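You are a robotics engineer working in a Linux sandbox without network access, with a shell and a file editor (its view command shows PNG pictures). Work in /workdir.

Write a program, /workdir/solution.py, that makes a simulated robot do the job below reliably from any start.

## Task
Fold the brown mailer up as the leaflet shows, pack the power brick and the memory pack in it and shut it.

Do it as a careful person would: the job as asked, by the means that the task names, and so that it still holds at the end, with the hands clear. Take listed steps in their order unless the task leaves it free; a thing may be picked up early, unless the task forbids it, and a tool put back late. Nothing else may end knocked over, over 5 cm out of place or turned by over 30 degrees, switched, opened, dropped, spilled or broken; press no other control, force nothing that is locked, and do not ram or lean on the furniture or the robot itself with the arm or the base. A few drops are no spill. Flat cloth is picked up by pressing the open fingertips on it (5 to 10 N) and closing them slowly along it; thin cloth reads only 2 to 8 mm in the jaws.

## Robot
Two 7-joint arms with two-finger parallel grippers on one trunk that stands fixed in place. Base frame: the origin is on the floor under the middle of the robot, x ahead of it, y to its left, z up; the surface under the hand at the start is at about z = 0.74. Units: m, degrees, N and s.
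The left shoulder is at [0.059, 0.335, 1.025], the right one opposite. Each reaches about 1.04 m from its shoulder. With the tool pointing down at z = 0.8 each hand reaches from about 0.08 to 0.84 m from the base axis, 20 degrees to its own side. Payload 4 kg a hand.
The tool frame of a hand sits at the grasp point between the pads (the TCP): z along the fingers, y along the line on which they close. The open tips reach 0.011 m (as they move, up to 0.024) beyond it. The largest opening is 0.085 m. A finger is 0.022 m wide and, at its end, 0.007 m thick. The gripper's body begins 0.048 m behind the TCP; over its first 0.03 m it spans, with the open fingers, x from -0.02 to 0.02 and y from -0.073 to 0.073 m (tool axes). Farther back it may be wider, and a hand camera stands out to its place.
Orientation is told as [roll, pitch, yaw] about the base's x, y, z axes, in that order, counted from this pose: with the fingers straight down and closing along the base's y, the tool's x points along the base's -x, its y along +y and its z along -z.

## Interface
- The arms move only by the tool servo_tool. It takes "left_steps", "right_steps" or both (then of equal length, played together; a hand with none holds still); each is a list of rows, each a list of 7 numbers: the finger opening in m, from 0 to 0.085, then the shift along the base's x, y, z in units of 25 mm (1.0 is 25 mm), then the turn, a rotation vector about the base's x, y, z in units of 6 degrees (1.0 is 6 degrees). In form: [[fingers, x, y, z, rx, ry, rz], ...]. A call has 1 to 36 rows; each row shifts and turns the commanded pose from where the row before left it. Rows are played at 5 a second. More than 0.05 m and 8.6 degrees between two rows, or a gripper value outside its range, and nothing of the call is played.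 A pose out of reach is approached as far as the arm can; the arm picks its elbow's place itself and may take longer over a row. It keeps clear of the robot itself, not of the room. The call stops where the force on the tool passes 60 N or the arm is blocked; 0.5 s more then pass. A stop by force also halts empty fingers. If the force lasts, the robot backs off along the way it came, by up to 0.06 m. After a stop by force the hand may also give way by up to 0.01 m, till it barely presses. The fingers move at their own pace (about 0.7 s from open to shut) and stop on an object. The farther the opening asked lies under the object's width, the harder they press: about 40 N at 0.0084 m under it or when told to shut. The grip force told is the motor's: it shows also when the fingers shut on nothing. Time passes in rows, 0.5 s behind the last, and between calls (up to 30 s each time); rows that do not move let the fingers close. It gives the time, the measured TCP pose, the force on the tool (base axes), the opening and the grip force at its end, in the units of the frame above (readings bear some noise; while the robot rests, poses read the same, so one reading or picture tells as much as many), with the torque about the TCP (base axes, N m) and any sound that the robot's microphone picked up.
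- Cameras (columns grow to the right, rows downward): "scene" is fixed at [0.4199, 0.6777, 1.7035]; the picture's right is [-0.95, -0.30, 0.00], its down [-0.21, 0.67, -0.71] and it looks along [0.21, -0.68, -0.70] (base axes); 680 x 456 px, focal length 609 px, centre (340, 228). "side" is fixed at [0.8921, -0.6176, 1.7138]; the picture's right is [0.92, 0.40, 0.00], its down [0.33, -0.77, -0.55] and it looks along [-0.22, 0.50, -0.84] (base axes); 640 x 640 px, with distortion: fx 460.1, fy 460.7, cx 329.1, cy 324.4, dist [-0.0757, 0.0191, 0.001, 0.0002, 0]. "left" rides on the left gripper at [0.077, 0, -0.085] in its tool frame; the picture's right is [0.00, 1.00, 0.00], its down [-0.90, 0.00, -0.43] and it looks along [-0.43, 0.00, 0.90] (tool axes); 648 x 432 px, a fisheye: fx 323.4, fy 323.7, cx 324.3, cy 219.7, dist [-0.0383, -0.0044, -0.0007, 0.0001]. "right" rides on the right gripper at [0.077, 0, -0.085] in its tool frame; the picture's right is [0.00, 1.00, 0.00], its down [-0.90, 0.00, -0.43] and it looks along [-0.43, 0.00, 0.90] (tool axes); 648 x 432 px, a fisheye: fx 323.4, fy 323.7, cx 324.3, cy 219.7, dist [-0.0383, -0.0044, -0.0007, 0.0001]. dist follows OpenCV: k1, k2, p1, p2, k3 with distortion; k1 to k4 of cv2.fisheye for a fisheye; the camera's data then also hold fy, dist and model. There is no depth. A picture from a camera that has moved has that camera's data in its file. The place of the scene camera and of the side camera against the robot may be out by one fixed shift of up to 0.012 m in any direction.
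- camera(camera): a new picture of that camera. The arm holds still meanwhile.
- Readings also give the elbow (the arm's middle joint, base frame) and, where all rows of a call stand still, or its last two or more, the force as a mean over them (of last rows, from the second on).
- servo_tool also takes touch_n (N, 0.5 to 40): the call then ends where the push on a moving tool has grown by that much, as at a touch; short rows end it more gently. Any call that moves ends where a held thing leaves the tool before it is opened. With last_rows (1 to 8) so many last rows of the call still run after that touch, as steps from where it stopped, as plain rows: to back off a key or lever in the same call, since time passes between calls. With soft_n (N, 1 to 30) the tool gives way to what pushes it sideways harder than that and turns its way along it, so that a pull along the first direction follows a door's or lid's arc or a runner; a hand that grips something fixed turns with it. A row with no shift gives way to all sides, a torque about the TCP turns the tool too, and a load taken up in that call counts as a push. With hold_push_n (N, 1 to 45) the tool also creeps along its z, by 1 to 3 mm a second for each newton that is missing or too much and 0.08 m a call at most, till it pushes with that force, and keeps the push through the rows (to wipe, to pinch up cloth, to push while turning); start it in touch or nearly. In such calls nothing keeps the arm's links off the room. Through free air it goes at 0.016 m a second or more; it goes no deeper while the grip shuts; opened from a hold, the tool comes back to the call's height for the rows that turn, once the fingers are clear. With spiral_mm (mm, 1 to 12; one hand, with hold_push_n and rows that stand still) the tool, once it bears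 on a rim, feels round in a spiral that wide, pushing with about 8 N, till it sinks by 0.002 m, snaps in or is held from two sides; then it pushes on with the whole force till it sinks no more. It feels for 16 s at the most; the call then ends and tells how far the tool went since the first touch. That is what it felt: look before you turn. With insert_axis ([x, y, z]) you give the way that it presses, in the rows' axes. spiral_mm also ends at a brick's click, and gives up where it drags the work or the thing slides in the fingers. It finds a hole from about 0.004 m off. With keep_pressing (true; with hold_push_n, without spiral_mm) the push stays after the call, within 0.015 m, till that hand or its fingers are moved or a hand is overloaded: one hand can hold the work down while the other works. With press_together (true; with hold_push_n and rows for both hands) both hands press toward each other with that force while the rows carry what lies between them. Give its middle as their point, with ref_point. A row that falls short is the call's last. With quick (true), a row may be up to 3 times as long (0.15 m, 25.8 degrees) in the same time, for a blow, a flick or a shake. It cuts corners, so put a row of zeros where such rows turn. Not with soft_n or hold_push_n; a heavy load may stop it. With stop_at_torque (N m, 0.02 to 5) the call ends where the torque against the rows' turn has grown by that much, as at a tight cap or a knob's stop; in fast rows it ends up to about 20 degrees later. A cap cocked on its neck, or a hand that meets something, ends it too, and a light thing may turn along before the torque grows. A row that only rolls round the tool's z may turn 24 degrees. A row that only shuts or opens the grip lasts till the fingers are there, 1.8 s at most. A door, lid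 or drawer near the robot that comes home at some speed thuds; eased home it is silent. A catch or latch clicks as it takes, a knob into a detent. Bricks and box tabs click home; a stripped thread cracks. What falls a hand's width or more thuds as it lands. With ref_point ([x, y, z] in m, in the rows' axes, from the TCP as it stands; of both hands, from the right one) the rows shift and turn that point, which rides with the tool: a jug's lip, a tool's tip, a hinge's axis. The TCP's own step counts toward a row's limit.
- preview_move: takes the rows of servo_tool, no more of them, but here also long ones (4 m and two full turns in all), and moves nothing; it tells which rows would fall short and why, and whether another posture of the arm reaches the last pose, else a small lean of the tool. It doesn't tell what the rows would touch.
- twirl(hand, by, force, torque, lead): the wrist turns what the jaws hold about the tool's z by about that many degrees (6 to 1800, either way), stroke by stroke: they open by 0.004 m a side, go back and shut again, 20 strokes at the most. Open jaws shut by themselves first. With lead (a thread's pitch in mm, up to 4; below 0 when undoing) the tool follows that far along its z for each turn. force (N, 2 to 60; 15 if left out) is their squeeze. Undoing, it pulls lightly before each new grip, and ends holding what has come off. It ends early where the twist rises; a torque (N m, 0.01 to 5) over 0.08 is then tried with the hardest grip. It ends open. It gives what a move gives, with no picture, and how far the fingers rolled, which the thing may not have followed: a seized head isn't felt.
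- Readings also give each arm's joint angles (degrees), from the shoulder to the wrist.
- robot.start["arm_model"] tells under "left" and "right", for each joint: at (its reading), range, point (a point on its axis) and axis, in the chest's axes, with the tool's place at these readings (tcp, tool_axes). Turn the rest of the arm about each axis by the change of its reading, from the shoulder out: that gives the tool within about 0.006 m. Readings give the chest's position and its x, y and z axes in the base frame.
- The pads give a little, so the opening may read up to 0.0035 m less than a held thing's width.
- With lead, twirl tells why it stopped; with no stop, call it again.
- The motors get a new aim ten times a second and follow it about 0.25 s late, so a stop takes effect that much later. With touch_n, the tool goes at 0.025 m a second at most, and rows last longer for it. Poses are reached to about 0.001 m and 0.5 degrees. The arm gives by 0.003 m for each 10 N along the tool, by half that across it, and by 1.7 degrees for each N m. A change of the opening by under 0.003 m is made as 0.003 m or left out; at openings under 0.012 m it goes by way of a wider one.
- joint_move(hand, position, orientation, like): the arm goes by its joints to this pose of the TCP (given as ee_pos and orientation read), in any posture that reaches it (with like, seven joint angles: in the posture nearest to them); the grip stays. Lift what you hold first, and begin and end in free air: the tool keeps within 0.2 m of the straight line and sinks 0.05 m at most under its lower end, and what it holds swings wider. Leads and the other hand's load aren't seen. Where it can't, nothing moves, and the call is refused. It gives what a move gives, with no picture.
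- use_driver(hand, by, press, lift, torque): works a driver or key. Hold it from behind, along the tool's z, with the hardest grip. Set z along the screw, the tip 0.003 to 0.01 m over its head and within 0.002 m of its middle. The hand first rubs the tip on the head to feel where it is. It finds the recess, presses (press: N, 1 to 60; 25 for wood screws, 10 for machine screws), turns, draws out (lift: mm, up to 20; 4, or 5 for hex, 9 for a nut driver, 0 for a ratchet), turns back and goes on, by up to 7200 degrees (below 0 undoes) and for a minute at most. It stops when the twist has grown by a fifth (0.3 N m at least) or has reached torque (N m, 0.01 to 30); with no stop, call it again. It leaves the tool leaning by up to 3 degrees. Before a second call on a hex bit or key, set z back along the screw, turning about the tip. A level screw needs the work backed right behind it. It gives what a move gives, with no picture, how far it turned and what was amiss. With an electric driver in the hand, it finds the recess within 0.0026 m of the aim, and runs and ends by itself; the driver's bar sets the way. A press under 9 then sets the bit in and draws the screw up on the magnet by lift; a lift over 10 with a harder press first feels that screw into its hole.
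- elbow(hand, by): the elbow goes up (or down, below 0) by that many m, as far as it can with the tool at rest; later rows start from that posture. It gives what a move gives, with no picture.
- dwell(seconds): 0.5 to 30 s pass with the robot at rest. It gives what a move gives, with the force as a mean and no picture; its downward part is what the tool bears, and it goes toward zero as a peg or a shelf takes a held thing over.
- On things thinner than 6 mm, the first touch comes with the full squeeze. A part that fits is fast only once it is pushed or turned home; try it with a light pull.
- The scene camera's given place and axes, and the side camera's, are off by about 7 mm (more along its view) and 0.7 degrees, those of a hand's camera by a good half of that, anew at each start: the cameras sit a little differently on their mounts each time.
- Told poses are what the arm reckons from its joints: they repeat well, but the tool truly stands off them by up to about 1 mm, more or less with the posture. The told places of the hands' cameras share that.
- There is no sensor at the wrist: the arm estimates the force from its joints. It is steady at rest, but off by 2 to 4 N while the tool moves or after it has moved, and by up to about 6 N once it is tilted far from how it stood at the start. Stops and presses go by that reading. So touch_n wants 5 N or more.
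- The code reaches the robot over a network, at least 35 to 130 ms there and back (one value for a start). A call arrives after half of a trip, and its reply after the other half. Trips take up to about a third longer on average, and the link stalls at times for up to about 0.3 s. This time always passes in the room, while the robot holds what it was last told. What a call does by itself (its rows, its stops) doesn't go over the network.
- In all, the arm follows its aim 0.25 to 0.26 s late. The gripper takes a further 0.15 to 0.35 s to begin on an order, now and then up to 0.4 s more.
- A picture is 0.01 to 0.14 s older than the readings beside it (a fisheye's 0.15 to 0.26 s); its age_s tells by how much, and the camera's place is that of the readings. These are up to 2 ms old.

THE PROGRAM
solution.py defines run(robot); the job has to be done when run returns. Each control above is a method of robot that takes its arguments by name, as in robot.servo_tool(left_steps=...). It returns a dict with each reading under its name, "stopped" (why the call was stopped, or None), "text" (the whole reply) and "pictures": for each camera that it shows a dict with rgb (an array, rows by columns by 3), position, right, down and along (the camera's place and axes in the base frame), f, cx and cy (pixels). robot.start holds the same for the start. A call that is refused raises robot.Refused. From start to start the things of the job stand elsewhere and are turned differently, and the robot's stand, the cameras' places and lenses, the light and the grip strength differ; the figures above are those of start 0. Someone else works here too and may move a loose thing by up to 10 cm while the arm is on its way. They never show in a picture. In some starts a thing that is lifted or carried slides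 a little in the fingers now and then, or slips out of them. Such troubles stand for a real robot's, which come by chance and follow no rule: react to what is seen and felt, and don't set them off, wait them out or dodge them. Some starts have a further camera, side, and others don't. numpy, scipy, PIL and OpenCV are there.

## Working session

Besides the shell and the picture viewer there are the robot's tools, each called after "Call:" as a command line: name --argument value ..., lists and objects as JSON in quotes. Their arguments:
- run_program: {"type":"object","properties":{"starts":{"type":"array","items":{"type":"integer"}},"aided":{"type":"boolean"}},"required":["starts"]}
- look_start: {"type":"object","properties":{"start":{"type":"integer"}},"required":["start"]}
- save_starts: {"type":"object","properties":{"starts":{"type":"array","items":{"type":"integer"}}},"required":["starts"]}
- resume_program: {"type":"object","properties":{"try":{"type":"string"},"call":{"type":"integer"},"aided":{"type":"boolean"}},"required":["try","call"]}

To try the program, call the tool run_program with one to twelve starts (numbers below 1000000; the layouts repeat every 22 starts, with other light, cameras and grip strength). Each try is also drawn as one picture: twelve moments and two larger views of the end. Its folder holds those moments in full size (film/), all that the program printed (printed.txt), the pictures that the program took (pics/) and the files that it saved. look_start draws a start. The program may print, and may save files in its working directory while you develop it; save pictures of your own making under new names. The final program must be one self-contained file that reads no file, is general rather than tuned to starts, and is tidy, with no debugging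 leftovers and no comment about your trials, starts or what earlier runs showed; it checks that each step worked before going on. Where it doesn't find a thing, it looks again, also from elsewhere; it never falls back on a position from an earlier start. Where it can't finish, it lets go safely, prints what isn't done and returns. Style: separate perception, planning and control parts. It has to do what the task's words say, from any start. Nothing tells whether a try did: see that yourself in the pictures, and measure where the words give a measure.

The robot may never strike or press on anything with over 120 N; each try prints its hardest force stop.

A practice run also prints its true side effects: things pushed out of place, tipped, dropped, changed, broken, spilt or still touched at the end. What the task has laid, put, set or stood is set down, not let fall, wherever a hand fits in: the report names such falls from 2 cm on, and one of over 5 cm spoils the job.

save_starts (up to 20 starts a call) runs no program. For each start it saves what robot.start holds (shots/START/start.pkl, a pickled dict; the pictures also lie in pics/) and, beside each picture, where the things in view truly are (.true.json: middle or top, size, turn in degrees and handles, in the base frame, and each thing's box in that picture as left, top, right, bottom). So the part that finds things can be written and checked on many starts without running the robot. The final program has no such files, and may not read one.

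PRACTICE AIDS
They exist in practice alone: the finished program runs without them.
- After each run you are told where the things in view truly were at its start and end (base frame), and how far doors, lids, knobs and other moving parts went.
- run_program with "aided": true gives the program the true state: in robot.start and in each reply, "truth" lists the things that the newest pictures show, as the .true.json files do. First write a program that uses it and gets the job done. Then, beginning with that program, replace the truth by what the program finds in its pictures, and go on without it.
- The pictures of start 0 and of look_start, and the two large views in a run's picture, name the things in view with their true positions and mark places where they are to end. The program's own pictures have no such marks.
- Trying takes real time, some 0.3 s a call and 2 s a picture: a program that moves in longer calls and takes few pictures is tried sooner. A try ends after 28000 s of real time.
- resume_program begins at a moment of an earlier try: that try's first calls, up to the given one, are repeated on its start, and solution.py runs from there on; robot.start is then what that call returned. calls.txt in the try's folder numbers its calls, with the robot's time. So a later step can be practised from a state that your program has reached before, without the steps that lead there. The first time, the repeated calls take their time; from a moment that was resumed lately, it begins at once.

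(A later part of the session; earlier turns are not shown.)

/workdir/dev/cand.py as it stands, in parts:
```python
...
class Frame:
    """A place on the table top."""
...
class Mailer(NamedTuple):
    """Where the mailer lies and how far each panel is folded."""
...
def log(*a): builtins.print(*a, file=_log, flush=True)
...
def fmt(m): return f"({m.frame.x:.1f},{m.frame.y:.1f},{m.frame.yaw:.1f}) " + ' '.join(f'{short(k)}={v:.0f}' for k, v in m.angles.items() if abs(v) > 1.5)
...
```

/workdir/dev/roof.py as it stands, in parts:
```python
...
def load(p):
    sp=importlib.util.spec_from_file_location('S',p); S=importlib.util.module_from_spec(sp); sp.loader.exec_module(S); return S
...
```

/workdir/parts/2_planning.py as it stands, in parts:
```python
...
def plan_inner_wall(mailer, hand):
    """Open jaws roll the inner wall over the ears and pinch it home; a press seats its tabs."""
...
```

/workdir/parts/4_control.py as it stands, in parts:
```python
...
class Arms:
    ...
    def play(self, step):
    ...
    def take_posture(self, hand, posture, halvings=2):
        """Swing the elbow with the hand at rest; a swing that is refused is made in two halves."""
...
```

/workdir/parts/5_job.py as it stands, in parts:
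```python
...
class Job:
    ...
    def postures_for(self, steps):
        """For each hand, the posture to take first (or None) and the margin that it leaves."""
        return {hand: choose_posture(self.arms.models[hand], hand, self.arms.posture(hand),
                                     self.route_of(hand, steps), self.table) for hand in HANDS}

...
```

```bash
cd /workdir && sed -n 236,335p runs/106_start166/calls.txt | awk '{printf "%s | ", $0} END{print ""}'; python - <<'E'
from PIL import Image, ImageDraw
import glob
names=['268_left','269_right','276_right','321_left','322_right','369_left','370_right','415_left','416_right']
W,H=648,432
sheet=Image.new('RGB',(W*3,H*3))
for i,n in enumerate(names):
    im=Image.open(f'runs/106_start166/pics/{n}.png').convert('RGB')
    ImageDraw.Draw(im).text((5,5),n,fill=(255,255,0))
    sheet.paste(im,((i%3)*W,(i//3)*H))
sheet.save('view/s166.png')
E
cat dev/chainfull.py | head -60; cat dev/exp.sh; cat dev/build.py; cat dev/cutlog.sh
```

```text
236 604.2 s servo_tool | 237 605.1 s servo_tool | 238 610.5 s servo_tool | 239 611.5 s servo_tool | 240 612.8 s servo_tool | 241 613.9 s servo_tool | 242 615.1 s servo_tool | 243 616.6 s servo_tool | 244 618.4 s servo_tool | 245 620.0 s servo_tool | 246 621.0 s servo_tool | 247 622.0 s servo_tool | 248 623.0 s servo_tool | 249 624.0 s servo_tool | 250 625.5 s servo_tool | 251 631.0 s dwell | 252 632.4 s servo_tool | 253 633.9 s servo_tool | 254 635.7 s servo_tool | 255 637.0 s servo_tool | 256 638.0 s servo_tool | 257 639.4 s servo_tool | 258 640.8 s servo_tool | 259 642.5 s servo_tool | 260 643.8 s servo_tool | 261 644.9 s servo_tool | 262 647.5 s servo_tool | 263 649.5 s servo_tool | 264 651.2 s servo_tool | 265 652.4 s servo_tool | 266 656.3 s servo_tool | 267 659.0 s servo_tool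 | 268 660.4 s servo_tool | 269 661.9 s servo_tool | 270 663.3 s servo_tool | 271 665.5 s servo_tool | 272 666.6 s servo_tool | 273 667.7 s servo_tool | 274 669.1 s servo_tool | 275 674.2 s servo_tool | 276 682.1 s servo_tool | 277 683.4 s servo_tool | 278 683.5 s camera | 279 683.6 s camera | 280 695.2 s servo_tool | 281 696.8 s servo_tool | 282 698.5 s servo_tool | 283 699.6 s servo_tool | 284 701.2 s servo_tool | 285 702.2 s servo_tool | 286 703.6 s servo_tool | 287 705.2 s servo_tool | 288 706.1 s servo_tool | 289 711.7 s dwell | 290 712.9 s servo_tool | 291 713.6 s servo_tool | 292 715.2 s servo_tool | 293 716.9 s servo_tool | 294 718.9 s servo_tool | 295 719.8 s servo_tool | 296 721.4 s servo_tool | 297 722.8 s servo_tool | 298 723.7 s servo_tool | 299 725.2 s servo_tool | 300 726.2 s servo_tool | 301 728.2 s servo_tool | 302 736.2 s servo_tool | 303 737.5 s servo_tool | 304 740.9 s servo_tool | 305 742.2 s servo_tool | 306 744.4 s servo_tool | 307 745.5 s servo_tool | 308 747.8 s servo_tool | 309 749.0 s servo_tool | 310 752.5 s servo_tool | 311 755.0 s servo_tool | 312 756.5 s servo_tool | 313 758.1 s servo_tool | 314 759.5 s servo_tool | 315 761.6 s servo_tool | 316 762.6 s servo_tool | 317 763.6 s servo_tool | 318 764.4 s servo_tool | 319 765.9 s servo_tool | 320 771.1 s servo_tool | 321 778.9 s servo_tool | 322 780.3 s servo_tool | 323 780.3 s camera | 324 780.4 s camera | 325 792.2 s servo_tool | 326 793.7 s servo_tool | 327 796.0 s servo_tool | 328 797.5 s servo_tool | 329 799.0 s servo_tool | 330 800.4 s servo_tool | 331 801.9 s servo_tool | 332 803.6 s servo_tool | 333 809.2 s dwell | 334 810.3 s servo_tool | 335 811.0 s servo_tool | 
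import sys; sys.path.insert(0,'/workdir/dev')
from replay import *
from multiprocessing import Pool
import io,contextlib,pickle
def one(run):
    b=io.StringIO()
    with contextlib.redirect_stdout(b):
        job,out=chain(run,upto=9)
    pickle.dump(({h:v.copy() for h,v in job.eyes.mounts.items()},[(u,(m.frame.x,m.frame.y,m.frame.yaw),m.angles,exp) for u,V,m,exp,r in out]),open(f'/workdir/dev/chain_{run}.pkl','wb'))
    return run+'\n'+b.getvalue()
if __name__=='__main__':
    with Pool(2) as P:
        for t in P.imap(one,sys.argv[1:]): print(t,flush=True)
#!/bin/bash
# exp.sh : dev build with the run function from stdin
cd /workdir; python dev/build.py dev ${1:-2} 0 9
cat >> solution.py <<'F'

def setup(robot, run, n):
    """A job in the state of find number n of that run."""
    spy = Spy(robot); job = logged(Job(spy)); job.eyes = TruthEyes(); job.eyes.spy = spy; job.eyes.layout = layout_of_run()
    f = [f for f in map(json.loads, open(f'/workdir/runs/{run}/finds.jsonl')) if f['n'] <= n][-1]
    job.mailer = Mailer(Frame(*f['frame']), f['angles']); job.eyes.mounts = {h: np.array(v) for h, v in f['mounts'].items()}
    import sys; sys.path.insert(0, '/workdir/dev'); import cam, glob
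    for h in HANDS: job.eyes.view(h, cam.load([p for p in sorted(glob.glob(f'/workdir/runs/{run}/pics/*_{h}.png')) if '/000_' not in p][0]))
    job.table = job.eyes.find_table(None, None); job.arms.wall = job.table.right
    return spy, job
def setup2(robot, run):
    """A job that has the survey of an unaided run and starts from the true mailer."""
    spy = Spy(robot); job = logged(Job(spy)); job.eyes = TruthEyes(); job.eyes.spy = spy; job.eyes.layout = layout_of_run()
    import sys; sys.path.insert(0, '/workdir/dev'); import cam, glob
    files = [p for p in sorted(glob.glob(f'/workdir/runs/{run}/pics/*.png')) if '/000_' not in p][:10]
    views = [job.eyes.view(p[:-4].split('_')[-1], cam.load(p)) for p in files]
    blank = Eyes.calibrate(job.eyes, views, job.eyes.find_blank(views[:4]))
    job.table = Eyes.find_table(job.eyes, views, blank); job.arms.wall = job.table.right
    return spy, job
def true_mailer(spy):
    for c in ('scene', 'left', 'right'): spy.camera(camera=c)
    return spy.mailer()
def snap(spy, *cams):
    for c in cams: spy.camera(camera=c)
    log('   SNAP', fmt(spy.mailer()))
F
cat >> solution.py
import sys,glob
# build.py final | dev [truth 0/1] [first] [last]
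src=''.join(open(f).read() for f in sorted(glob.glob('/workdir/parts/*.py')))
a=sys.argv[1:]
if a[0]!='final':
    t,f,l=(list(map(int,a[1:]))+[1,0,9][len(a)-1:])
    src+=f'\nTRUTH,FIRST,LAST={t},{f},{l}\n'+open('/workdir/dev/tail.py').read()
open('/workdir/solution.py' if a[0] in('final','dev') else f'/workdir/dev/{a[0]}.py','w').write(src)
#!/bin/bash
cat $(ls -d /workdir/runs/*_start* | sort | tail -1)/log.txt | grep -v SNAP | sed -E 's/ (LO|RO|LT|RT|LI|RI|LBE|RBE|LFE|RFE|LW|RW)=-?[0-9]+//g' | cut -c1-170
```

View /workdir/view/s166.png

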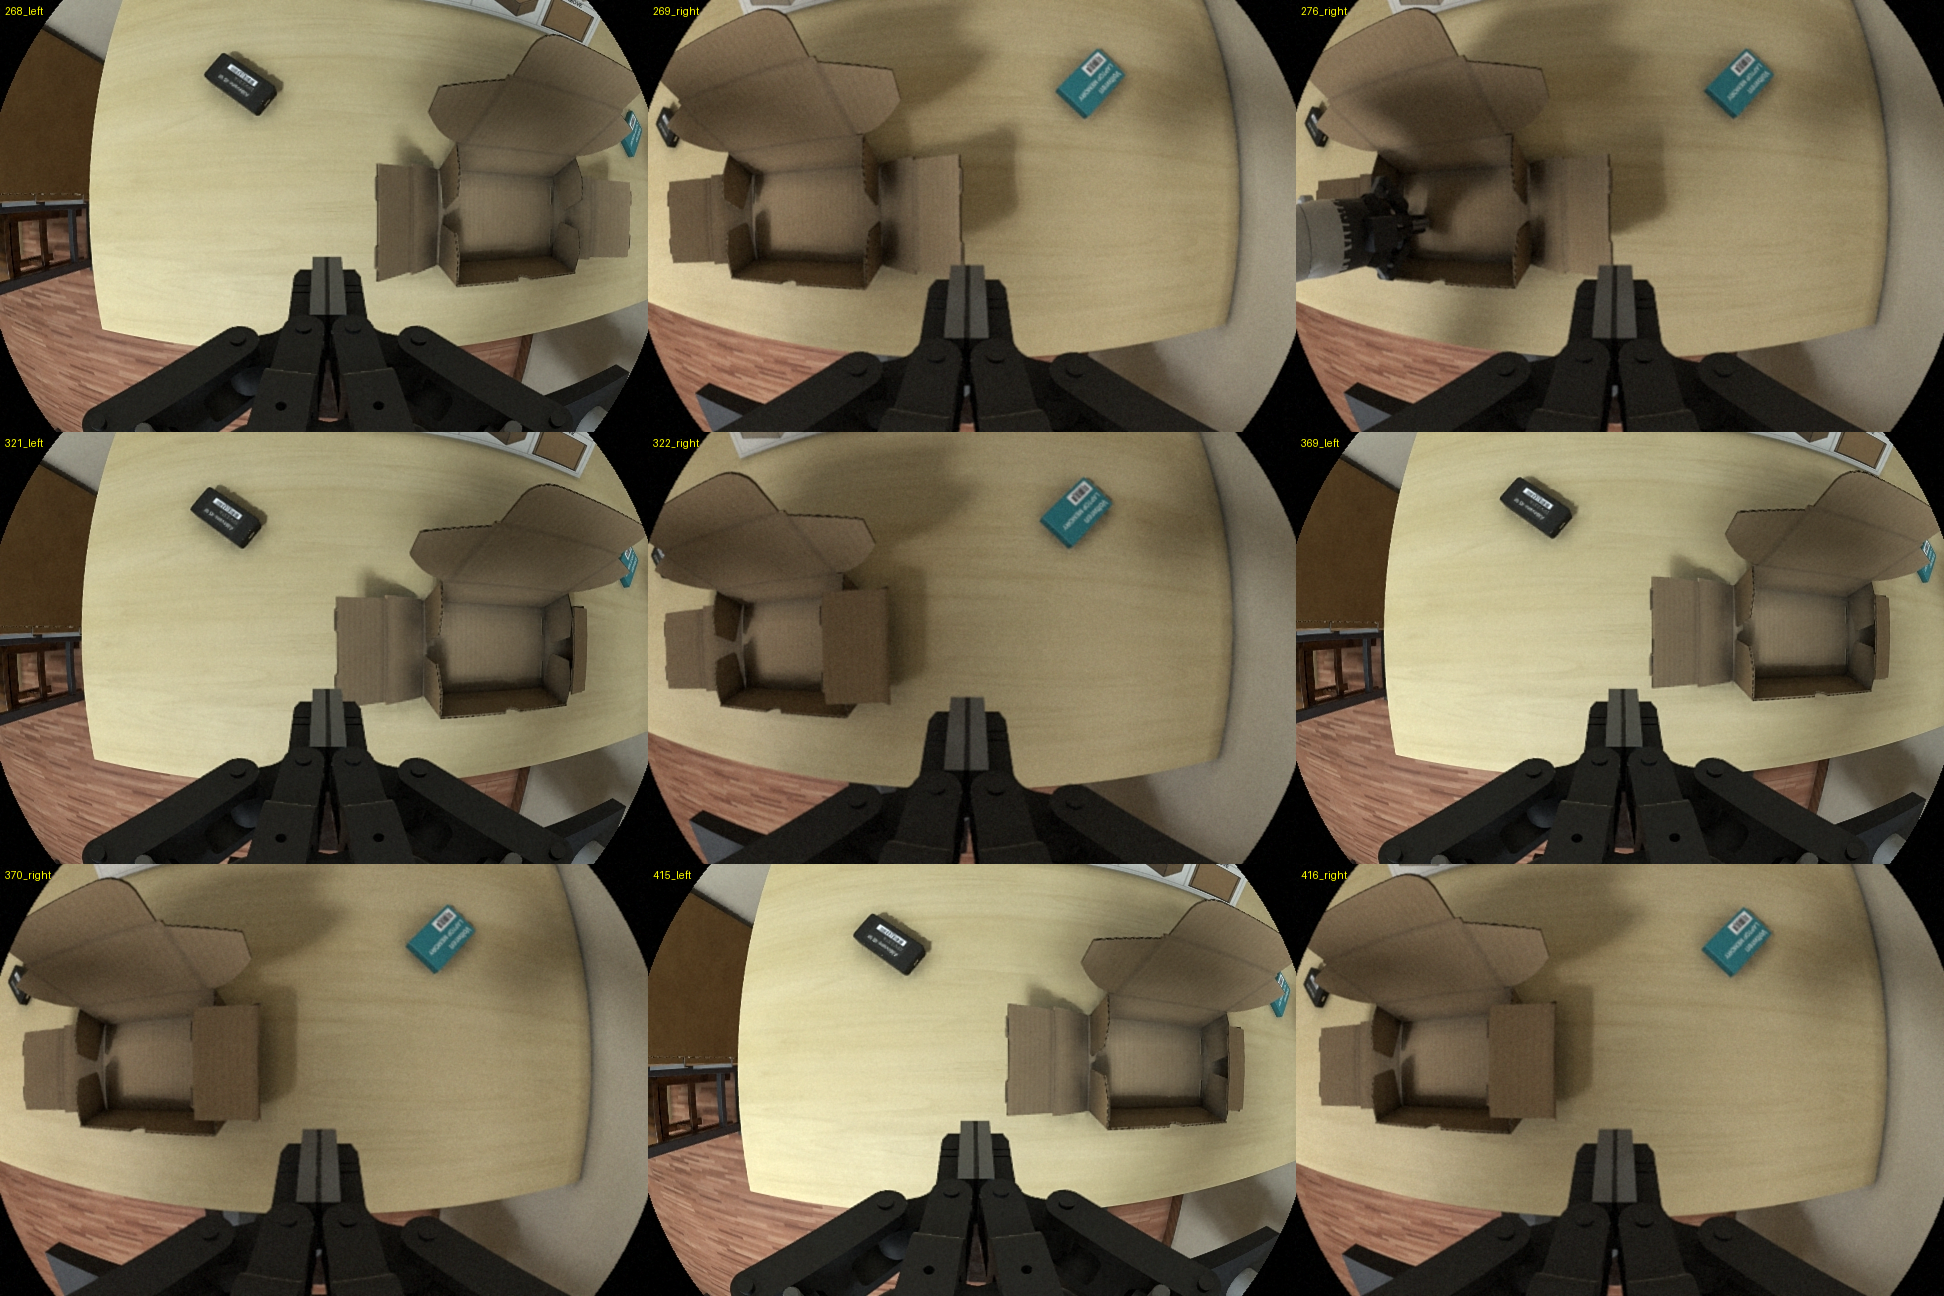

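```bash
cd /workdir && python dev/build.py sol 0 >/dev/null 2>&1; python dev/build.py cand 0 > /dev/null 2>&1; cat dev/replay.py; cat dev/tail.py; timeout 550 python dev/chainfull.py 106_start166 2>&1 | cut -c1-220 | tail -22
```

```text
"""Replay the perception of an unaided run."""
import sys,glob,importlib.util,numpy as np
sys.dont_write_bytecode=True
sys.path.insert(0,'/workdir/dev'); import cam
sp=importlib.util.spec_from_file_location('S','/workdir/solution.py'); S=importlib.util.module_from_spec(sp); sp.loader.exec_module(S)
def files_of(run): return [p for p in sorted(glob.glob(f'/workdir/runs/{run}/pics/*.png')) if '/000_' not in p]
def eyes_of(run):
    e=S.Eyes(); V=[e.view(p[:-4].split('_')[-1],cam.load(p)) for p in files_of(run)[:10]]
    b=e.calibrate(V,e.find_blank(V[:4])); return e,b
def views(e,run,*names): return [e.view(n.split('_')[-1],cam.load(f'/workdir/runs/{run}/pics/{n}.png')) for n in names]
def short(n): return ''.join(w[0] for w in n.split()).upper() if ' ' in n else n
def fmt(m): return 'None' if m is None else f"({m.frame.x:.1f},{m.frame.y:.1f},{m.frame.yaw:.1f}) " + ' '.join(f'{short(k)}={v:.0f}' for k, v in m.angles.items() if abs(v) > 1.5)
class Stop(BaseException): pass
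def chain(run,verbose=True,clicks=2,upto=6):
    """The job's looks, replayed on the run's pictures; yields (files, views, prior, expected, seen)."""
    import pickle,re
    k=int(re.search(r'start(\d+)',run)[1]); F=files_of(run); out=[]
    class R: Refused=KeyError; start=pickle.load(open(f'/workdir/shots/{k%22}/start.pkl','rb'))
    job=S.Job(R); used=[]
    def picture(h):
        if not F: raise Stop('no more pictures')
        if not F[0].endswith(h+'.png'): raise Stop('out of step at '+F[0])
        used.append(F[0].split('/')[-1][:-4]); return cam.load(F.pop(0))
    job.arms.picture=picture; job.arms.play=lambda s:None; job.arms.take_posture=lambda *a:None; job.arms.withdraw=lambda:None
    job.postures_for=lambda steps:{h:(None,99) for h in S.HANDS}; job.feasible=lambda *a:True
    vw=job.views; inside=[0]
    def views_(hands=S.HANDS):
        num=lambda p:int(p.split('/')[-1][:3])
        if inside[0] and len(F)>1 and F[0].endswith('left.png') and F[1].endswith('right.png') and num(F[1])==num(F[0])+1: raise S.Trouble('(replayed loss)')
        return vw(hands)
    job.views=views_
    co=job.carry_out
    def carry_out(plan,*a):
        name=getattr(plan,'func',plan).__name__
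        if name=='plan_inner_wall': job.arms.clicks+=clicks
        if verbose: print('==',name,getattr(plan,'keywords',{}).get('hand',''))
        inside[0]=1; co(plan,*a); inside[0]=0
    job.carry_out=carry_out
    fm=job.eyes.find_mailer
    def find_mailer(V,m,exp):
        r=fm(V,m,exp); out.append((used[-2:],V,m,exp,r))
        if verbose: print('  ',used[-1],fmt(r))
        return r
    job.eyes.find_mailer=find_mailer
    try:
        for _,stage in job.stages()[:upto]: stage()
    except (Stop,S.Trouble) as t: print(run,'ended:',t)
    return job,out


# ---------------------------------------------------------------- development tail
import os, json, pickle, time, builtins, traceback, inspect
_log = open('log.txt', 'w') if '/runs/' in os.getcwd() else None
def log(*a): builtins.print(*a, file=_log, flush=True)
def print(*a):
    builtins.print(*a)
    if _log: log('>>>', *a)
TRUE_NAMES = {'front wall': 'front', 'back wall': 'back', 'lid': 'lid', 'tuck flap': 'flap'}
for _h in HANDS:
    TRUE_NAMES.update({f'{_h} front ear': f'{_h} front ear', f'{_h} back ear': f'{_h} back ear', f'{_h} lid wing': f'{_h} wing',
                       f'{_h} outer wall': f'{_h} outer', f'{_h} wall top': f'{_h} top', f'{_h} inner wall': f'{_h} inner'})
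def short(n): return ''.join(w[0] for w in n.split()).upper() if ' ' in n else n
def fmt(m): return f"({m.frame.x:.1f},{m.frame.y:.1f},{m.frame.yaw:.1f}) " + ' '.join(f'{short(k)}={v:.0f}' for k, v in m.angles.items() if abs(v) > 1.5)
class Spy:
    """Logs every call and keeps the truth."""
    def __init__(s, robot):
        s.robot, s.Refused, s.n, s.truth, s.last = robot, robot.Refused, 0, {}, robot.start
        start = robot.start
        if 'left_ee_pos' not in start: start = dict(robot.dwell(seconds=0.5))
        if 'arm_model' not in start:
            k = int(os.getcwd().split('start')[-1].split('_')[0].split('/')[0]) if _log else 0
            start = dict(start, arm_model=pickle.load(open(f'/workdir/shots/{k % 22}/start.pkl', 'rb'))['arm_model'])
        s.start = s.last = start; s.note(start); s.looks = []
    def note(s, r):
        for t in r.get('truth') or []: s.truth[t['name'].replace('brown mailer ', '')] = dict(t, n=s.n)
    def mailer(s):
        m = s.truth['brown mailer']; A = [(0, 0)]; B = [m['centre'][:2]]
        for n, p in {'right outer wall': (103.3, 0), 'front wall': (0, -61.4), 'back wall': (0, 61.4), 'left outer wall': (-103.3, 0)}.items():
            t = s.truth.get(n)
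            if t and t['n'] == m['n']: A.append(p); B.append(t['pivot'][:2])
        A = np.array(A, float); B = np.array(B) * 1000; yaw = m['yaw']
        if len(A) >= 4:
            a = A - A.mean(0); b = B - B.mean(0)
            yaw += np.clip(wrap(np.degrees(np.arctan2(np.sum(a[:, 0] * b[:, 1] - a[:, 1] * b[:, 0]), np.sum(a * b))) - yaw), -0.5, 0.5)
        c = B.mean(0) - rotation(UP * yaw)[:2, :2] @ A.mean(0)
        return Mailer(Frame(*c, yaw), {v: s.truth[k]['now'] for k, v in TRUE_NAMES.items() if k in s.truth})
    def __getattr__(s, name):
        f = getattr(s.robot, name)
        def call(**kw):
            try: r = f(**kw)
            except s.Refused as e: log('   REFUSED', name, e); raise
            s.n += 1; s.note(r)
            if name == 'camera':
                if _log and s.truth:
                    with open('looks.jsonl', 'a') as o: o.write(json.dumps({'n': s.n, 'camera': kw['camera'], 'truth': s.truth, 'hands': {k: v for k, v in s.last.items() if k.split('_', 1)[-1] in ('ee_pos', 'orientation', 'gripper_width', 'joint angles')}}) + '\n')
                return r
            if _log:
                with open('calls.jsonl', 'a') as o: o.write(json.dumps({'n': s.n, 'name': name, 'kw': kw, 'r': {k: v for k, v in r.items() if k.split('_', 1)[-1] in ('ee_pos', 'orientation', 'gripper_width', 'joint angles', 'elbow', 'contact_force', 'stopped', 't')}, 'keys': [k for k in r if k not in s.start]}, default=lambda x: np.asarray(x).tolist()) + '\n')
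            s.last = r; o = f"[{s.n}] {r['t']:.0f}s {name[:5]}"
            M = s.mailer() if 'brown mailer' in s.truth else None
            F = M.frame if M else BASE
            for h in HANDS:
                if h + '_steps' in kw or kw.get('hand') == h:
                    R = Rotation.from_euler('xyz', r[h + '_orientation'], degrees=True).as_matrix() @ TOOL_DOWN
                    p = F.local(np.array(r[h + '_ee_pos']) * 1000 + R[:, 2] * fingertip_reach(r[h + '_gripper_width'] * 1000))
                    o += f" {h[0].upper()}{len(kw.get(h + '_steps', ''))}({p[0]:.0f},{p[1]:.0f},{p[2]:.0f}) f{np.round(np.array(r[h + '_contact_force']) @ F.axes).astype(int).tolist()} g{r[h + '_gripper_width'] * 1000:.0f} e{r[h + '_elbow'][1] * 1000:.0f}".replace(', ', ',')
            if M:
                t = fmt(M) + (f" tilt{s.truth['brown mailer']['tilt']}" if s.truth['brown mailer'].get('tilt') else '')
                new = [w for w in t.split() if w not in getattr(s, 'words_', None) or []] if 'words_' in s.__dict__ else t.split()
                s.words_ = t.split(); o += ' | ' + ' '.join(new)
            if _log: log(o)
            known = ('hardest press', 'stops so far', 'mean force', 'still pressing', 'ee_pos', 'orientation', 'contact_force', 'torque', 'gripper_', 'joint angles', 'elbow', 'chest', 't:')
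            for l in r['text'].split('\n'):
                if not any(k in l.split(':')[0] + ':' for k in known) and 'allow a turn' not in l and l not in ('taken', ''): log('   !', l[:200])
            return r
        return call
TABLES = json.load(open('/workdir/dev/tables.json')) if os.path.exists('/workdir/dev/tables.json') else {}
def err(a, b, k=1): return f'[{a.x - b.x:+.1f} {a.y - b.y:+.1f} {wrap(k * (a.yaw - b.yaw)) / k:+.1f}]'
class TruthEyes(Eyes):
    """TRUTH 1: the truth steers, 2: only compared."""
    spy = None; layout = 0
    def calibrate(s, views, blank):
        m = Eyes.calibrate(s, views, blank); t = s.spy.mailer(); log('  calibrated', err(m.frame, t.frame), json.dumps({h: np.round(v, 3).tolist() for h, v in s.mounts.items()})); return t if TRUTH == 1 else m
    def find_table(s, views, blank):
        t = Eyes.find_table(s, views, blank) if views else Table(*TABLES[str(s.layout)]); log('  table', np.round(t, 1).tolist()); return t
    def find_mailer(s, views, mailer, expected):
        t = s.spy.mailer()
        if _log:
            with open('finds.jsonl', 'a') as o: o.write(json.dumps({'n': s.spy.n, 'views': len(views), 'frame': [mailer.frame.x, mailer.frame.y, mailer.frame.yaw], 'angles': mailer.angles, 'expected': expected, 'mounts': {h: v.tolist() for h, v in s.mounts.items()}}) + '\n')
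        if TRUTH == 1: log('  look', fmt(t)); return t
        m = Eyes.find_mailer(s, views, mailer, expected)
        if m is None: log('  look', fmt(t), 'NONE'); return m
        log('  look', fmt(t), f'q{outline_shown(views, m):.2f}', 'ERR', err(m.frame, t.frame), ' '.join(f'{short(k)}{m.angle(k) - v:+.0f}' for k, v in t.angles.items() if abs(m.angle(k) - v) > 2.5)); return m
    def unmoved(s, views, mailer):
        if _log:
            with open('finds.jsonl', 'a') as o: o.write(json.dumps({'n': s.spy.n, 'views': 1, 'frame': [mailer.frame.x, mailer.frame.y, mailer.frame.yaw], 'angles': mailer.angles, 'expected': {}, 'mounts': {h: v.tolist() for h, v in s.mounts.items()}}) + '\n')
        ok = Eyes.unmoved(s, views, mailer); log('  unmoved', ok, err(mailer.frame, s.spy.mailer().frame)); return ok
    def slide_in_hand(s, view, item, pose):
        d = Eyes.slide_in_hand(s, view, item, pose); t = s.spy.truth[item.name]
        true = (np.array(t['centre']) * 1000 - pose.backed(-fingertip_reach(item.width)).point)
        log('  slid', round(d, 1), 'true', round(true @ unit(pose.attitude[:, 0] * (1, 1, 0)), 1), 'z', round(true[2], 1), t.get('tilt') or ''); return d
    def find_item(s, views, item, mailer):
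        seen = Eyes.find_item(s, views, item, mailer) if views else None
        t = s.spy.truth.get(item.name)
        if t is None: log('  item', item.name, 'no truth', seen and (seen.frame.x, seen.frame.y)); return seen
        true = item.at(Frame(t['centre'][0] * 1000, t['centre'][1] * 1000, wrap(2 * t['yaw'], 2 * item.frame.yaw if item.frame else 0) / 2))
        log('  item', item.name, t['centre'], t['yaw'], t.get('tilt') or '', 'ERR', seen and err(seen.frame, true.frame, 2), np.round(getattr(s, 'score', 0), 2), 'narrow' if seen and seen.width < 30 else '')
        return true if TRUTH == 1 else seen
def layout_of_run():
    return int(re.search(r'start(\d+)', os.getcwd()).group(1)) % 22
def logged(job):
    for name in ('carry_out',):
        f = getattr(job, name)
        def g(plan, *a, f=f):
            log('==', getattr(getattr(plan, 'func', plan), '__name__', ''), {k: (round(v.x), round(v.y), round(v.yaw)) if isinstance(v, Frame) else v for k, v in getattr(plan, 'keywords', {}).items() if k not in ('mailer', 'nooks', 'frames')},
                {h: (None if q is None else np.round(q).astype(int).tolist(), round(m)) for h, (q, m) in job.postures_for(plan(a[0])).items()})
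            return f(plan, *a)
        setattr(job, name, g)
    return job
def run(robot, layout=None):
    spy = Spy(robot); job = logged(Job(spy)); t0 = time.time()
    if TRUTH:
        job.eyes = TruthEyes(); job.eyes.spy = spy; job.eyes.layout = layout_of_run() if layout is None else layout
    stages = job.stages()
    try:
        if FIRST:
            job.table = job.eyes.find_table(None, None); job.arms.wall = job.table.right; job.mailer = spy.mailer(); job.items = {i.name: job.eyes.find_item(None, i, None) for i in ITEMS if i.name in spy.truth}; job.look()
        for name, stage in stages[FIRST:LAST]:
            log('#####', name, f'real {time.time() - t0:.0f}s'); stage()
        log('##### END', f'real {time.time() - t0:.0f}s', fmt(job.mailer))
    except Exception:
        log(traceback.format_exc()); log('##### FAILED', f'real {time.time() - t0:.0f}s')
    return job
== plan_ears left
   214_right (549.1,59.7,-89.7) front=73 back=68 LFE=83 LBE=84 RFE=85 RBE=85
== plan_outer_wall right
   241_right (549.1,61.4,-89.4) front=78 back=68 LFE=84 LBE=84 RFE=84 RBE=84 RO=47
== plan_outer_wall left
   269_right (549.4,58.7,-89.1) front=79 back=68 LFE=85 LBE=83 LO=45 RFE=85 RBE=84 RO=46
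== plan_inner_wall right
   322_right (549.9,59.0,-89.2) front=79 back=74 LFE=83 LBE=85 LO=36 RFE=85 RBE=85 RO=50 RT=56 RI=48
== plan_inner_wall right
   370_right (556.2,58.5,-89.8) front=79 back=74 LFE=82 LBE=83 LO=35 RFE=86 RBE=86 RO=50 RT=56 RI=49
== plan_inner_wall right
   416_right (564.2,57.8,-90.6) front=79 back=74 LFE=81 LBE=83 LO=35 RFE=87 RBE=87 RO=50 RT=56 RI=52
== plan_inner_wall right
   460_right (571.1,56.9,-91.4) front=79 back=74 LFE=82 LBE=83 LO=35 RFE=88 RBE=88 RO=51 RT=54 RI=55
== plan_inner_wall right
   504_right (578.9,55.8,-92.7) front=80 back=75 LFE=82 LBE=83 LO=35 RFE=88 RBE=90 RO=51 RT=50 RI=54
== plan_carry 
   517_right (549.6,61.5,-90.0) front=79 back=72 LFE=82 LBE=82 LO=35 RFE=89 RBE=90 RO=51 RT=49 RI=55
== plan_inner_wall right
   561_right (550.0,61.3,-90.2) front=79 back=74 LFE=82 LBE=84 LO=35 RFE=89 RBE=90 RO=52 RT=49 RI=55
106_start166 ended: the right side wall did not stay folded
```

```bash
cd /workdir && cat > dev/e166.py <<'F'
def run(robot):
    spy, job = setup2(robot, '106_start166')
    _, looks = pickle.load(open('/workdir/dev/chain_106_start166.pkl', 'rb'))
    u, f, a, _ = [l for l in looks if l[0][-1] == '269_right'][0]
    job.mailer = Mailer(Frame(*f), a)
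    log('true', fmt(true_mailer(spy))); log('seen', fmt(job.mailer))
    steps = plan_inner_wall(job.mailer, 'right')
    for hand, (posture, _) in job.postures_for(steps).items():
        if posture is not None: job.arms.take_posture(hand, posture)
    for i, step in enumerate(steps):
        if isinstance(step, Look): continue
        log('--', i, type(step).__name__)
        job.arms.play(step)
        if i >= 4: snap(spy, 'scene', 'right')
F
bash dev/exp.sh 1 < dev/e166.py
```

```text
(no output)
```

Call:
resume_program --try "106_start166" --call 279 --aided true

```text
start 166: the program ran to its end; ended at 805 s after 128 calls; force stops 0; side effects: none; picture: runs/107_start166/film.png
truly, at the start (base frame, m): brown mailer middle [0.523, 0.04, 0.741], turned -88.0 degrees; power brick middle [0.686, 0.352, 0.752], turned -131.0 degrees; brown mailer inside top [0.527, 0.04, 0.743], turned -88.0 degrees; memory pack middle [0.709, -0.197, 0.749], turned -4.0 degrees; brown mailer left inner wall middle [0.517, 0.251, 0.741], turned to 0.0 degrees (shut 90.0, open 0.0); brown mailer left wall top middle [0.518, 0.215, 0.741], turned to 0.0 degrees (shut 90.0, open 0.0); brown mailer left outer wall middle [0.519, 0.177, 0.741], turned to 0.0 degrees (shut 90.0, open 0.0); brown mailer left front ear middle [0.425, 0.164, 0.741], turned to -0.0 degrees (shut 90.0, open 0.0); brown mailer right inner wall middle [0.53, -0.172, 0.741], turned to 0.0 degrees (shut 90.0, open 0.0); brown mailer right wall top middle [0.529, -0.135, 0.741], turned to 0.0 degrees (shut 90.0, open 0.0); brown mailer left back ear middle [0.614, 0.17, 0.741], turned to 0.0 degrees (shut 90.0, open 0.0); brown mailer right outer wall middle [0.528, -0.098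, 0.741], turned to 0.0 degrees (shut 90.0, open 0.0); brown mailer right front ear middle [0.433, -0.091, 0.741], turned to -0.0 degrees (shut 90.0, open 0.0); brown mailer right back ear middle [0.621, -0.085, 0.741], turned to 0.0 degrees (shut 90.0, open 0.0); brown mailer front wall middle [0.428, 0.037, 0.741], turned to 0.0 degrees (shut 90.0, open 0.0); brown mailer left lid wing middle [0.71, 0.163, 0.741], turned to 0.0 degrees (shut 90.0, open 0.0)
truly, at the end (base frame, m): brown mailer middle [0.56, 0.06, 0.741], turned -90.0 degrees; power brick middle [0.724, 0.42, 0.752], turned 52.0 degrees; brown mailer inside top [0.564, 0.06, 0.743], turned -90.0 degrees; memory pack middle [0.723, -0.308, 0.749], turned 137.0 degrees; brown mailer right inner wall middle [0.559, -0.074, 0.818], turned to 31.0 degrees (shut 90.0, open 0.0); brown mailer right lid wing middle [0.652, -0.059, 0.866], turned to 0.1 degrees (shut 90.0, open 0.0); brown mailer right front ear middle [0.518, -0.043, 0.779], turned to 83.2 degrees (shut 90.0, open 0.0); brown mailer right wall top middle [0.559, -0.095, 0.789], turned to 57.0 degrees (shut 90.0, open 0.0); brown mailer right back ear middle [0.602, -0.045, 0.78], turned to 79.8 degrees (shut 90.0, open 0.0); brown mailer right outer wall middle [0.559, -0.07, 0.763], turned to 40.0 degrees (shut 90.0, open 0.0); brown mailer left lid wing middle [0.654, 0.176, 0.866], turned to -1.3 degrees (shut 90.0, open 0.0); brown mailer lid middle [0.653, 0.059, 0.866], turned to -0.3 degrees (shut 90.0, open 0.0); brown mailer front wall middle [0.492, 0.06, 0.775], turned to 78.7 degrees (shut 90.0, open 0.0); brown mailer tuck flap middle [0.674, 0.059, 0.953], turned to 1.0 degrees (shut 90.0, open 0.0); brown mailer left inner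 wall middle [0.561, 0.251, 0.805], turned to 1.0 degrees (shut 90.0, open 0.0); brown mailer left front ear middle [0.52, 0.162, 0.779], turned to 86.3 degrees (shut 90.0, open 0.0)
truly, parts that move: brown mailer left inner wall turns from 90 (shut) to 0 (open) degrees: 0 at the start, 0 to 6.1 on the way, 1 at the end; brown mailer left wall top turns from 90 (shut) to 0 (open) degrees: 0 at the start, 0 to 6.8 on the way, 1 at the end; brown mailer left outer wall turns from 90 (shut) to 0 (open) degrees: 0 at the start, -0.1 to 85.4 on the way, 35.3 at the end; brown mailer left front ear turns from 90 (shut) to 0 (open) degrees: -0 at the start, -1.4 to 150.8 on the way, 86.3 at the end; brown mailer right inner wall turns from 90 (shut) to 0 (open) degrees: 0 at the start, 0 to 110.8 on the way, 31 at the end; brown mailer right wall top turns from 90 (shut) to 0 (open) degrees: 0 at the start, 0 to 102.3 on the way, 57 at the end; brown mailer left back ear turns from 90 (shut) to 0 (open) degrees: 0 at the start, -3.5 to 149.8 on the way, 84.2 at the end; brown mailer right outer wall turns from 90 (shut) to 0 (open) degrees: 0 at the start, 0 to 93.3 on the way, 40 at the end
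```

```bash
cd /workdir && cat runs/107_start166/log.txt | sed -E 's/ (LT|LI|LW|RW|lid|flap)=-?[0-9]+//g' | grep -v '^--' | cut -c1-170
```

```text
true (551.0,59.3,-89.0) LFE=84 LBE=86 LO=35 RFE=85 RO=51 RT=42 RI=61
seen (549.1,61.4,-89.4) front=78 back=68 LFE=84 LBE=84 RFE=84 RBE=84 RO=47
[4] 692s servo L21(-60,-10,15) f[1,0,2] g0 e202 | (551.3,59.4,-89.4) front=79 back=76 LFE=84 LBE=86 LO=35 RFE=85 RBE=86 RO=51 RT=42 RI=61
[5] 694s servo L6(-60,-10,3) f[-2,-2,14] g0 e197 | 
[6] 696s servo L4(-60,-10,3) f[-1,-5,29] g0 e198 | 
[7] 697s servo L3(-60,-10,3) f[0,-1,25] g0 e200 | 
[8] 704s servo R36(249,-9,70) f[0,0,1] g57 e-477 | (551.4,59.4,-89.3)
[9] 706s servo R2(249,-10,70) f[0,0,-1] g57 e-476 | 
[10] 710s servo R22(88,-10,80) f[1,0,1] g57 e-279 | (551.6,59.4,-89.3)
   SNAP (551.6,59.4,-89.3) front=79 back=76 LFE=84 LBE=86 LO=35 RFE=85 RBE=86 RO=51 RT=42 RI=61
[13] 712s servo R2(92,-10,80) f[1,0,1] g57 e-281 | 
   SNAP (551.6,59.4,-89.3) front=79 back=76 LFE=84 LBE=86 LO=35 RFE=85 RBE=86 RO=51 RT=42 RI=61
[16] 713s servo L4(-60,-11,23) f[0,1,0] g0 e201 | (551.2,59.6,-89.5)
[17] 714s servo L3(-60,-9,104) f[1,1,0] g0 e212 | (551.1,59.7,-89.4)
   SNAP (551.1,59.7,-89.4) front=79 back=76 LFE=84 LBE=86 LO=35 RFE=85 RBE=86 RO=51 RT=42 RI=61
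[20] 716s servo L3(-103,4,123) f[0,0,2] g85 e204 | (551.0,59.7,-89.0)
   SNAP (551.0,59.7,-89.0) front=79 back=76 LFE=84 LBE=86 LO=35 RFE=85 RBE=86 RO=51 RT=42 RI=61
[23] 717s servo L5(-103,4,83) f[1,0,2] g85 e196 | 
   SNAP (551.0,59.7,-89.0) front=79 back=76 LFE=84 LBE=86 LO=35 RFE=85 RBE=86 RO=51 RT=42 RI=61
[26] 719s servo L6(-102,5,66) f[-1,1,8] g88 e194 | LBE=87
   SNAP (551.0,59.7,-89.0) front=79 back=76 LFE=84 LBE=87 LO=35 RFE=85 RBE=86 RO=51 RT=42 RI=61
   SNAP (551.0,59.7,-89.0) front=79 back=76 LFE=84 LBE=87 LO=35 RFE=85 RBE=86 RO=51 RT=42 RI=61
[31] 721s servo L2(-102,5,64) f[-2,0,9] g80 e195 | LFE=85 RFE=86
   SNAP (551.0,59.7,-89.0) front=79 back=76 LFE=85 LBE=87 LO=35 RFE=86 RBE=86 RO=51 RT=42 RI=61
[34] 722s servo L2(-102,3,64) f[0,-1,10] g72 e195 | LO=33 RFE=87 RO=50
   SNAP (551.0,59.7,-89.0) front=79 back=76 LFE=85 LBE=87 LO=33 RFE=87 RBE=86 RO=50 RT=42 RI=61
[37] 724s servo L2(-102,1,64) f[-1,-1,11] g64 e196 | RBE=87
   SNAP (551.0,59.7,-89.0) front=79 back=76 LFE=85 LBE=87 LO=33 RFE=87 RBE=87 RO=50 RT=42 RI=61
[40] 725s servo L2(-102,0,63) f[0,-1,14] g55 e195 | LFE=86 LBE=88 LO=31 RFE=88 RBE=88
   SNAP (551.0,59.7,-89.0) front=79 back=76 LFE=86 LBE=88 LO=31 RFE=88 RBE=88 RO=50 RT=42 RI=61
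[43] 727s servo L2(-101,-2,65) f[-1,0,4] g49 e198 | (552.0,59.7,-89.0) LFE=87 LBE=87 LO=35 RFE=86 RBE=86
   ! stopped in row 2 (left hand): the held thing left the tool; the commanded pose is now the measured one
[44] 728s servo L2(-101,-4,61) f[1,-4,15] g50 e196 | LBE=86 RFE=88
   SNAP (552.0,59.7,-89.0) front=79 back=76 LFE=87 LBE=86 LO=35 RFE=88 RBE=86 RO=50 RT=42 RI=61
[47] 734s dwell | (552.0,60.0,-89.0) LFE=88 LBE=87
   SNAP (552.0,60.0,-89.0) front=79 back=76 LFE=88 LBE=87 LO=35 RFE=88 RBE=86 RO=50 RT=42 RI=61
[50] 735s servo L4(-103,-6,77) f[0,1,2] g48 e198 | (552.0,60.0,-90.0) LFE=86 LBE=84 RFE=85
   ! stopped in row 4 (left hand): the held thing left the tool; the commanded pose is now the measured one
[51] 736s servo L1(-103,-5,80) f[0,1,2] g48 e197 | 
   SNAP (552.0,60.0,-90.0) front=79 back=76 LFE=86 LBE=84 LO=35 RFE=85 RBE=86 RO=50 RT=42 RI=61
[54] 738s servo L5(-103,-5,81) f[0,1,2] g85 e196 | 
   SNAP (552.0,60.0,-90.0) front=79 back=76 LFE=86 LBE=84 LO=35 RFE=85 RBE=86 RO=50 RT=42 RI=61
[57] 739s servo L6(-101,-3,64) f[-2,1,11] g88 e194 | LBE=86
   SNAP (552.0,60.0,-90.0) front=79 back=76 LFE=86 LBE=86 LO=35 RFE=85 RBE=86 RO=50 RT=42 RI=61
   SNAP (552.0,60.0,-90.0) front=79 back=76 LFE=86 LBE=86 LO=35 RFE=85 RBE=86 RO=50 RT=42 RI=61
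[62] 742s servo L2(-101,-3,63) f[-1,0,10] g86 e194 | LFE=87 LBE=87 RFE=86
   SNAP (552.0,60.0,-90.0) front=79 back=76 LFE=87 LBE=87 LO=35 RFE=88 RBE=86 RO=50 RT=42 RI=61
[65] 743s servo L2(-102,-7,64) f[-1,0,5] g80 e195 | (555.0,59.0,-90.0) LFE=88 LBE=86 RFE=85
   ! stopped in row 2 (left hand): the held thing left the tool; the commanded pose is now the measured one
[66] 745s servo L2(-102,-8,59) f[1,-1,8] g80 e193 | LFE=87 RFE=88
   SNAP (555.0,59.0,-90.0) front=79 back=76 LFE=87 LBE=86 LO=35 RFE=88 RBE=86 RO=50 RT=42 RI=61
[69] 746s servo L2(-102,-11,58) f[1,-2,9] g73 e194 | (556.3,59.3,-90.0)
   SNAP (556.3,59.3,-90.0) front=79 back=76 LFE=87 LBE=86 LO=35 RFE=88 RBE=86 RO=50 RT=42 RI=61
[72] 748s servo L2(-102,-11,57) f[0,-1,7] g70 e193 | (558.0,59.0,-90.0) LBE=85 RFE=87
   SNAP (558.0,59.0,-90.0) front=79 back=76 LFE=87 LBE=85 LO=35 RFE=87 RBE=86 RO=50 RT=42 RI=61
[75] 754s servo L2(-102,-15,56) f[0,0,5] g65 e194 | (559.3,59.0,-91.0) RFE=86
   SNAP (559.3,59.0,-91.0) front=79 back=76 LFE=87 LBE=85 LO=35 RFE=86 RBE=86 RO=50 RT=42 RI=61
[78] 756s servo L5(-103,-14,67) f[0,1,5] g64 e196 | LFE=86 LBE=84 RFE=85
   SNAP (559.3,59.0,-91.0) front=79 back=76 LFE=86 LBE=84 LO=35 RFE=85 RBE=86 RO=50 RT=42 RI=61
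[81] 760s servo R10(83,-15,49) f[2,0,4] g53 e-248 | (559.1,59.1,-90.6) front=80 RFE=102 RBE=111 RO=61 RT=49 RI=64
   ! stopped in row 10 (right hand): the held thing left the tool; the commanded pose is now the measured one
[82] 761s servo R2(83,-15,45) f[2,2,5] g52 e-247 | front=81 RFE=103 RBE=112 RO=62
   SNAP (559.1,59.1,-90.6) front=81 back=76 LFE=86 LBE=84 LO=35 RFE=103 RBE=112 RO=62 RT=49 RI=64
[85] 763s servo L4(-103,-13,64) f[-1,-1,8] g64 e195 | front=86 RFE=86
   SNAP (559.1,59.1,-90.6) front=86 back=76 LFE=86 LBE=84 LO=35 RFE=86 RBE=112 RO=62 RT=49 RI=64
[88] 765s servo R6(88,-14,37) f[7,-5,32] g46 e-233 | RFE=85 RBE=105 RO=55 RT=81 RI=32
   SNAP (559.1,59.1,-90.6) front=86 back=76 LFE=86 LBE=84 LO=35 RFE=85 RBE=105 RO=55 RT=81 RI=32
[91] 766s servo R3(89,-14,35) f[8,-7,35] g47 e-231 | RFE=84 RBE=102 RO=53 RT=100 RI=11
   SNAP (559.1,59.1,-90.6) front=86 back=76 LFE=86 LBE=84 LO=35 RFE=84 RBE=101 RO=53 RT=102 RI=8
[94] 774s servo R13(97,-14,31) f[6,-6,30] g48 e-244 | (559.6,59.3,-90.8) front=87 RBE=88 RO=45 RT=93 RI=22
   SNAP (559.6,59.3,-90.8) front=87 back=76 LFE=86 LBE=84 LO=35 RFE=84 RBE=88 RO=45 RT=93 RI=22
[97] 776s servo R7(98,-14,31) f[6,-5,28] g48 e-244 | (559.8,59.3,-90.6) RBE=89 RO=44
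[98] 778s servo R7(98,-14,30) f[6,-6,28] g48 e-244 | RT=94
[99] 780s servo R7(99,-14,30) f[7,-5,27] g48 e-244 | RBE=90 RO=43
[100] 782s servo R7(99,-14,29) f[7,-5,27] g48 e-244 | 
[101] 784s servo R7(100,-14,29) f[7,-5,27] g48 e-245 | (559.8,59.6,-90.5) RT=95
[102] 786s servo R7(100,-14,29) f[7,-4,25] g48 e-245 | front=88 RO=42
[103] 788s servo R7(100,-14,29) f[7,-4,26] g48 e-244 | RFE=85 RBE=91 RI=23
[104] 790s servo R7(100,-14,29) f[7,-4,26] g48 e-245 | 
   SNAP (559.8,59.6,-90.5) front=88 back=76 LFE=86 LBE=84 LO=35 RFE=85 RBE=91 RO=42 RT=95 RI=23
[107] 794s servo R6(99,-15,44) f[1,-3,7] g79 e-244 | front=87 RFE=84 RBE=80 RO=36 RT=77 RI=44
   SNAP (559.8,59.6,-90.5) front=87 back=76 LFE=86 LBE=84 LO=35 RFE=84 RBE=80 RO=36 RT=77 RI=44
[110] 795s servo R4(98,-17,161) f[2,0,0] g76 e-265 | (559.8,59.7,-90.5) front=88 back=85 RT=57 RI=31
   SNAP (559.8,59.7,-90.5) front=88 back=85 LFE=86 LBE=84 LO=35 RFE=84 RBE=80 RO=36 RT=57 RI=31
[113] 797s servo R5(95,-17,158) f[1,0,0] g0 e-263 | 
   SNAP (559.8,59.7,-90.5) front=88 back=85 LFE=86 LBE=84 LO=35 RFE=84 RBE=80 RO=36 RT=57 RI=31
[116] 798s servo R4(95,-18,75) f[0,0,0] g0 e-255 | (560.0,59.7,-90.0) RO=40
   SNAP (560.0,59.7,-90.0) front=88 back=85 LFE=86 LBE=84 LO=35 RFE=84 RBE=80 RO=40 RT=57 RI=31
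[119] 801s servo R8(95,-18,57) f[1,-1,1] g0 e-253 | RO=33 RT=62 RI=36
   SNAP (560.0,59.7,-90.0) front=88 back=85 LFE=86 LBE=84 LO=35 RFE=84 RBE=80 RO=33 RT=62 RI=36
[122] 802s servo R2(96,-18,131) f[2,1,1] g0 e-264 | (560.1,59.9,-90.0) RFE=83 RT=57 RI=31
   SNAP (560.1,59.9,-90.0) front=88 back=85 LFE=86 LBE=84 LO=35 RFE=83 RBE=80 RO=33 RT=57 RI=31
[125] 803s servo L3(-102,-14,82) f[0,0,0] g63 e198 | front=79
[126] 804s servo L4(-102,-13,192) f[0,0,0] g62 e216 | (559.5,59.8,-90.0) RO=40
   SNAP (559.5,59.8,-90.0) front=79 back=85 LFE=86 LBE=84 LO=35 RFE=83 RBE=80 RO=40 RT=57 RI=31
```

```bash
cd /workdir && grep camera runs/106_start166/calls.txt | awk '{printf "%s(%s) ", $1,$2} END{print ""}'; sed -i "s/if l\[0\]\[-1\] == '269_right'/if l[0][-1] == '322_right'/" dev/e166.py && bash dev/exp.sh 1 < dev/e166.py
```

```text
4(9.3) 5(9.4) 7(11.3) 9(13.4) 13(22.2) 15(26.2) 18(37.1) 22(47.5) 24(51.5) 27(62.4) 31(74.4) 42(99.0) 43(99.0) 45(103.6) 56(129.5) 57(129.6) 64(143.7) 65(143.8) 71(160.7) 82(199.7) 83(199.8) 95(230.7) 96(230.8) 121(300.2) 122(300.3) 134(328.1) 135(328.2) 141(342.1) 156(392.7) 157(392.8) 162(407.0) 177(457.2) 178(457.3) 202(516.5) 203(516.6) 228(580.1) 229(580.2) 235(596.1) 278(683.5) 279(683.6) 323(780.3) 324(780.4) 367(880.5) 368(880.7) 409(975.5) 410(975.6) 451(1075.7) 452(1075.8) 464(1106.3) 465(1106.4) 506(1196.1) 507(1196.2) 
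```

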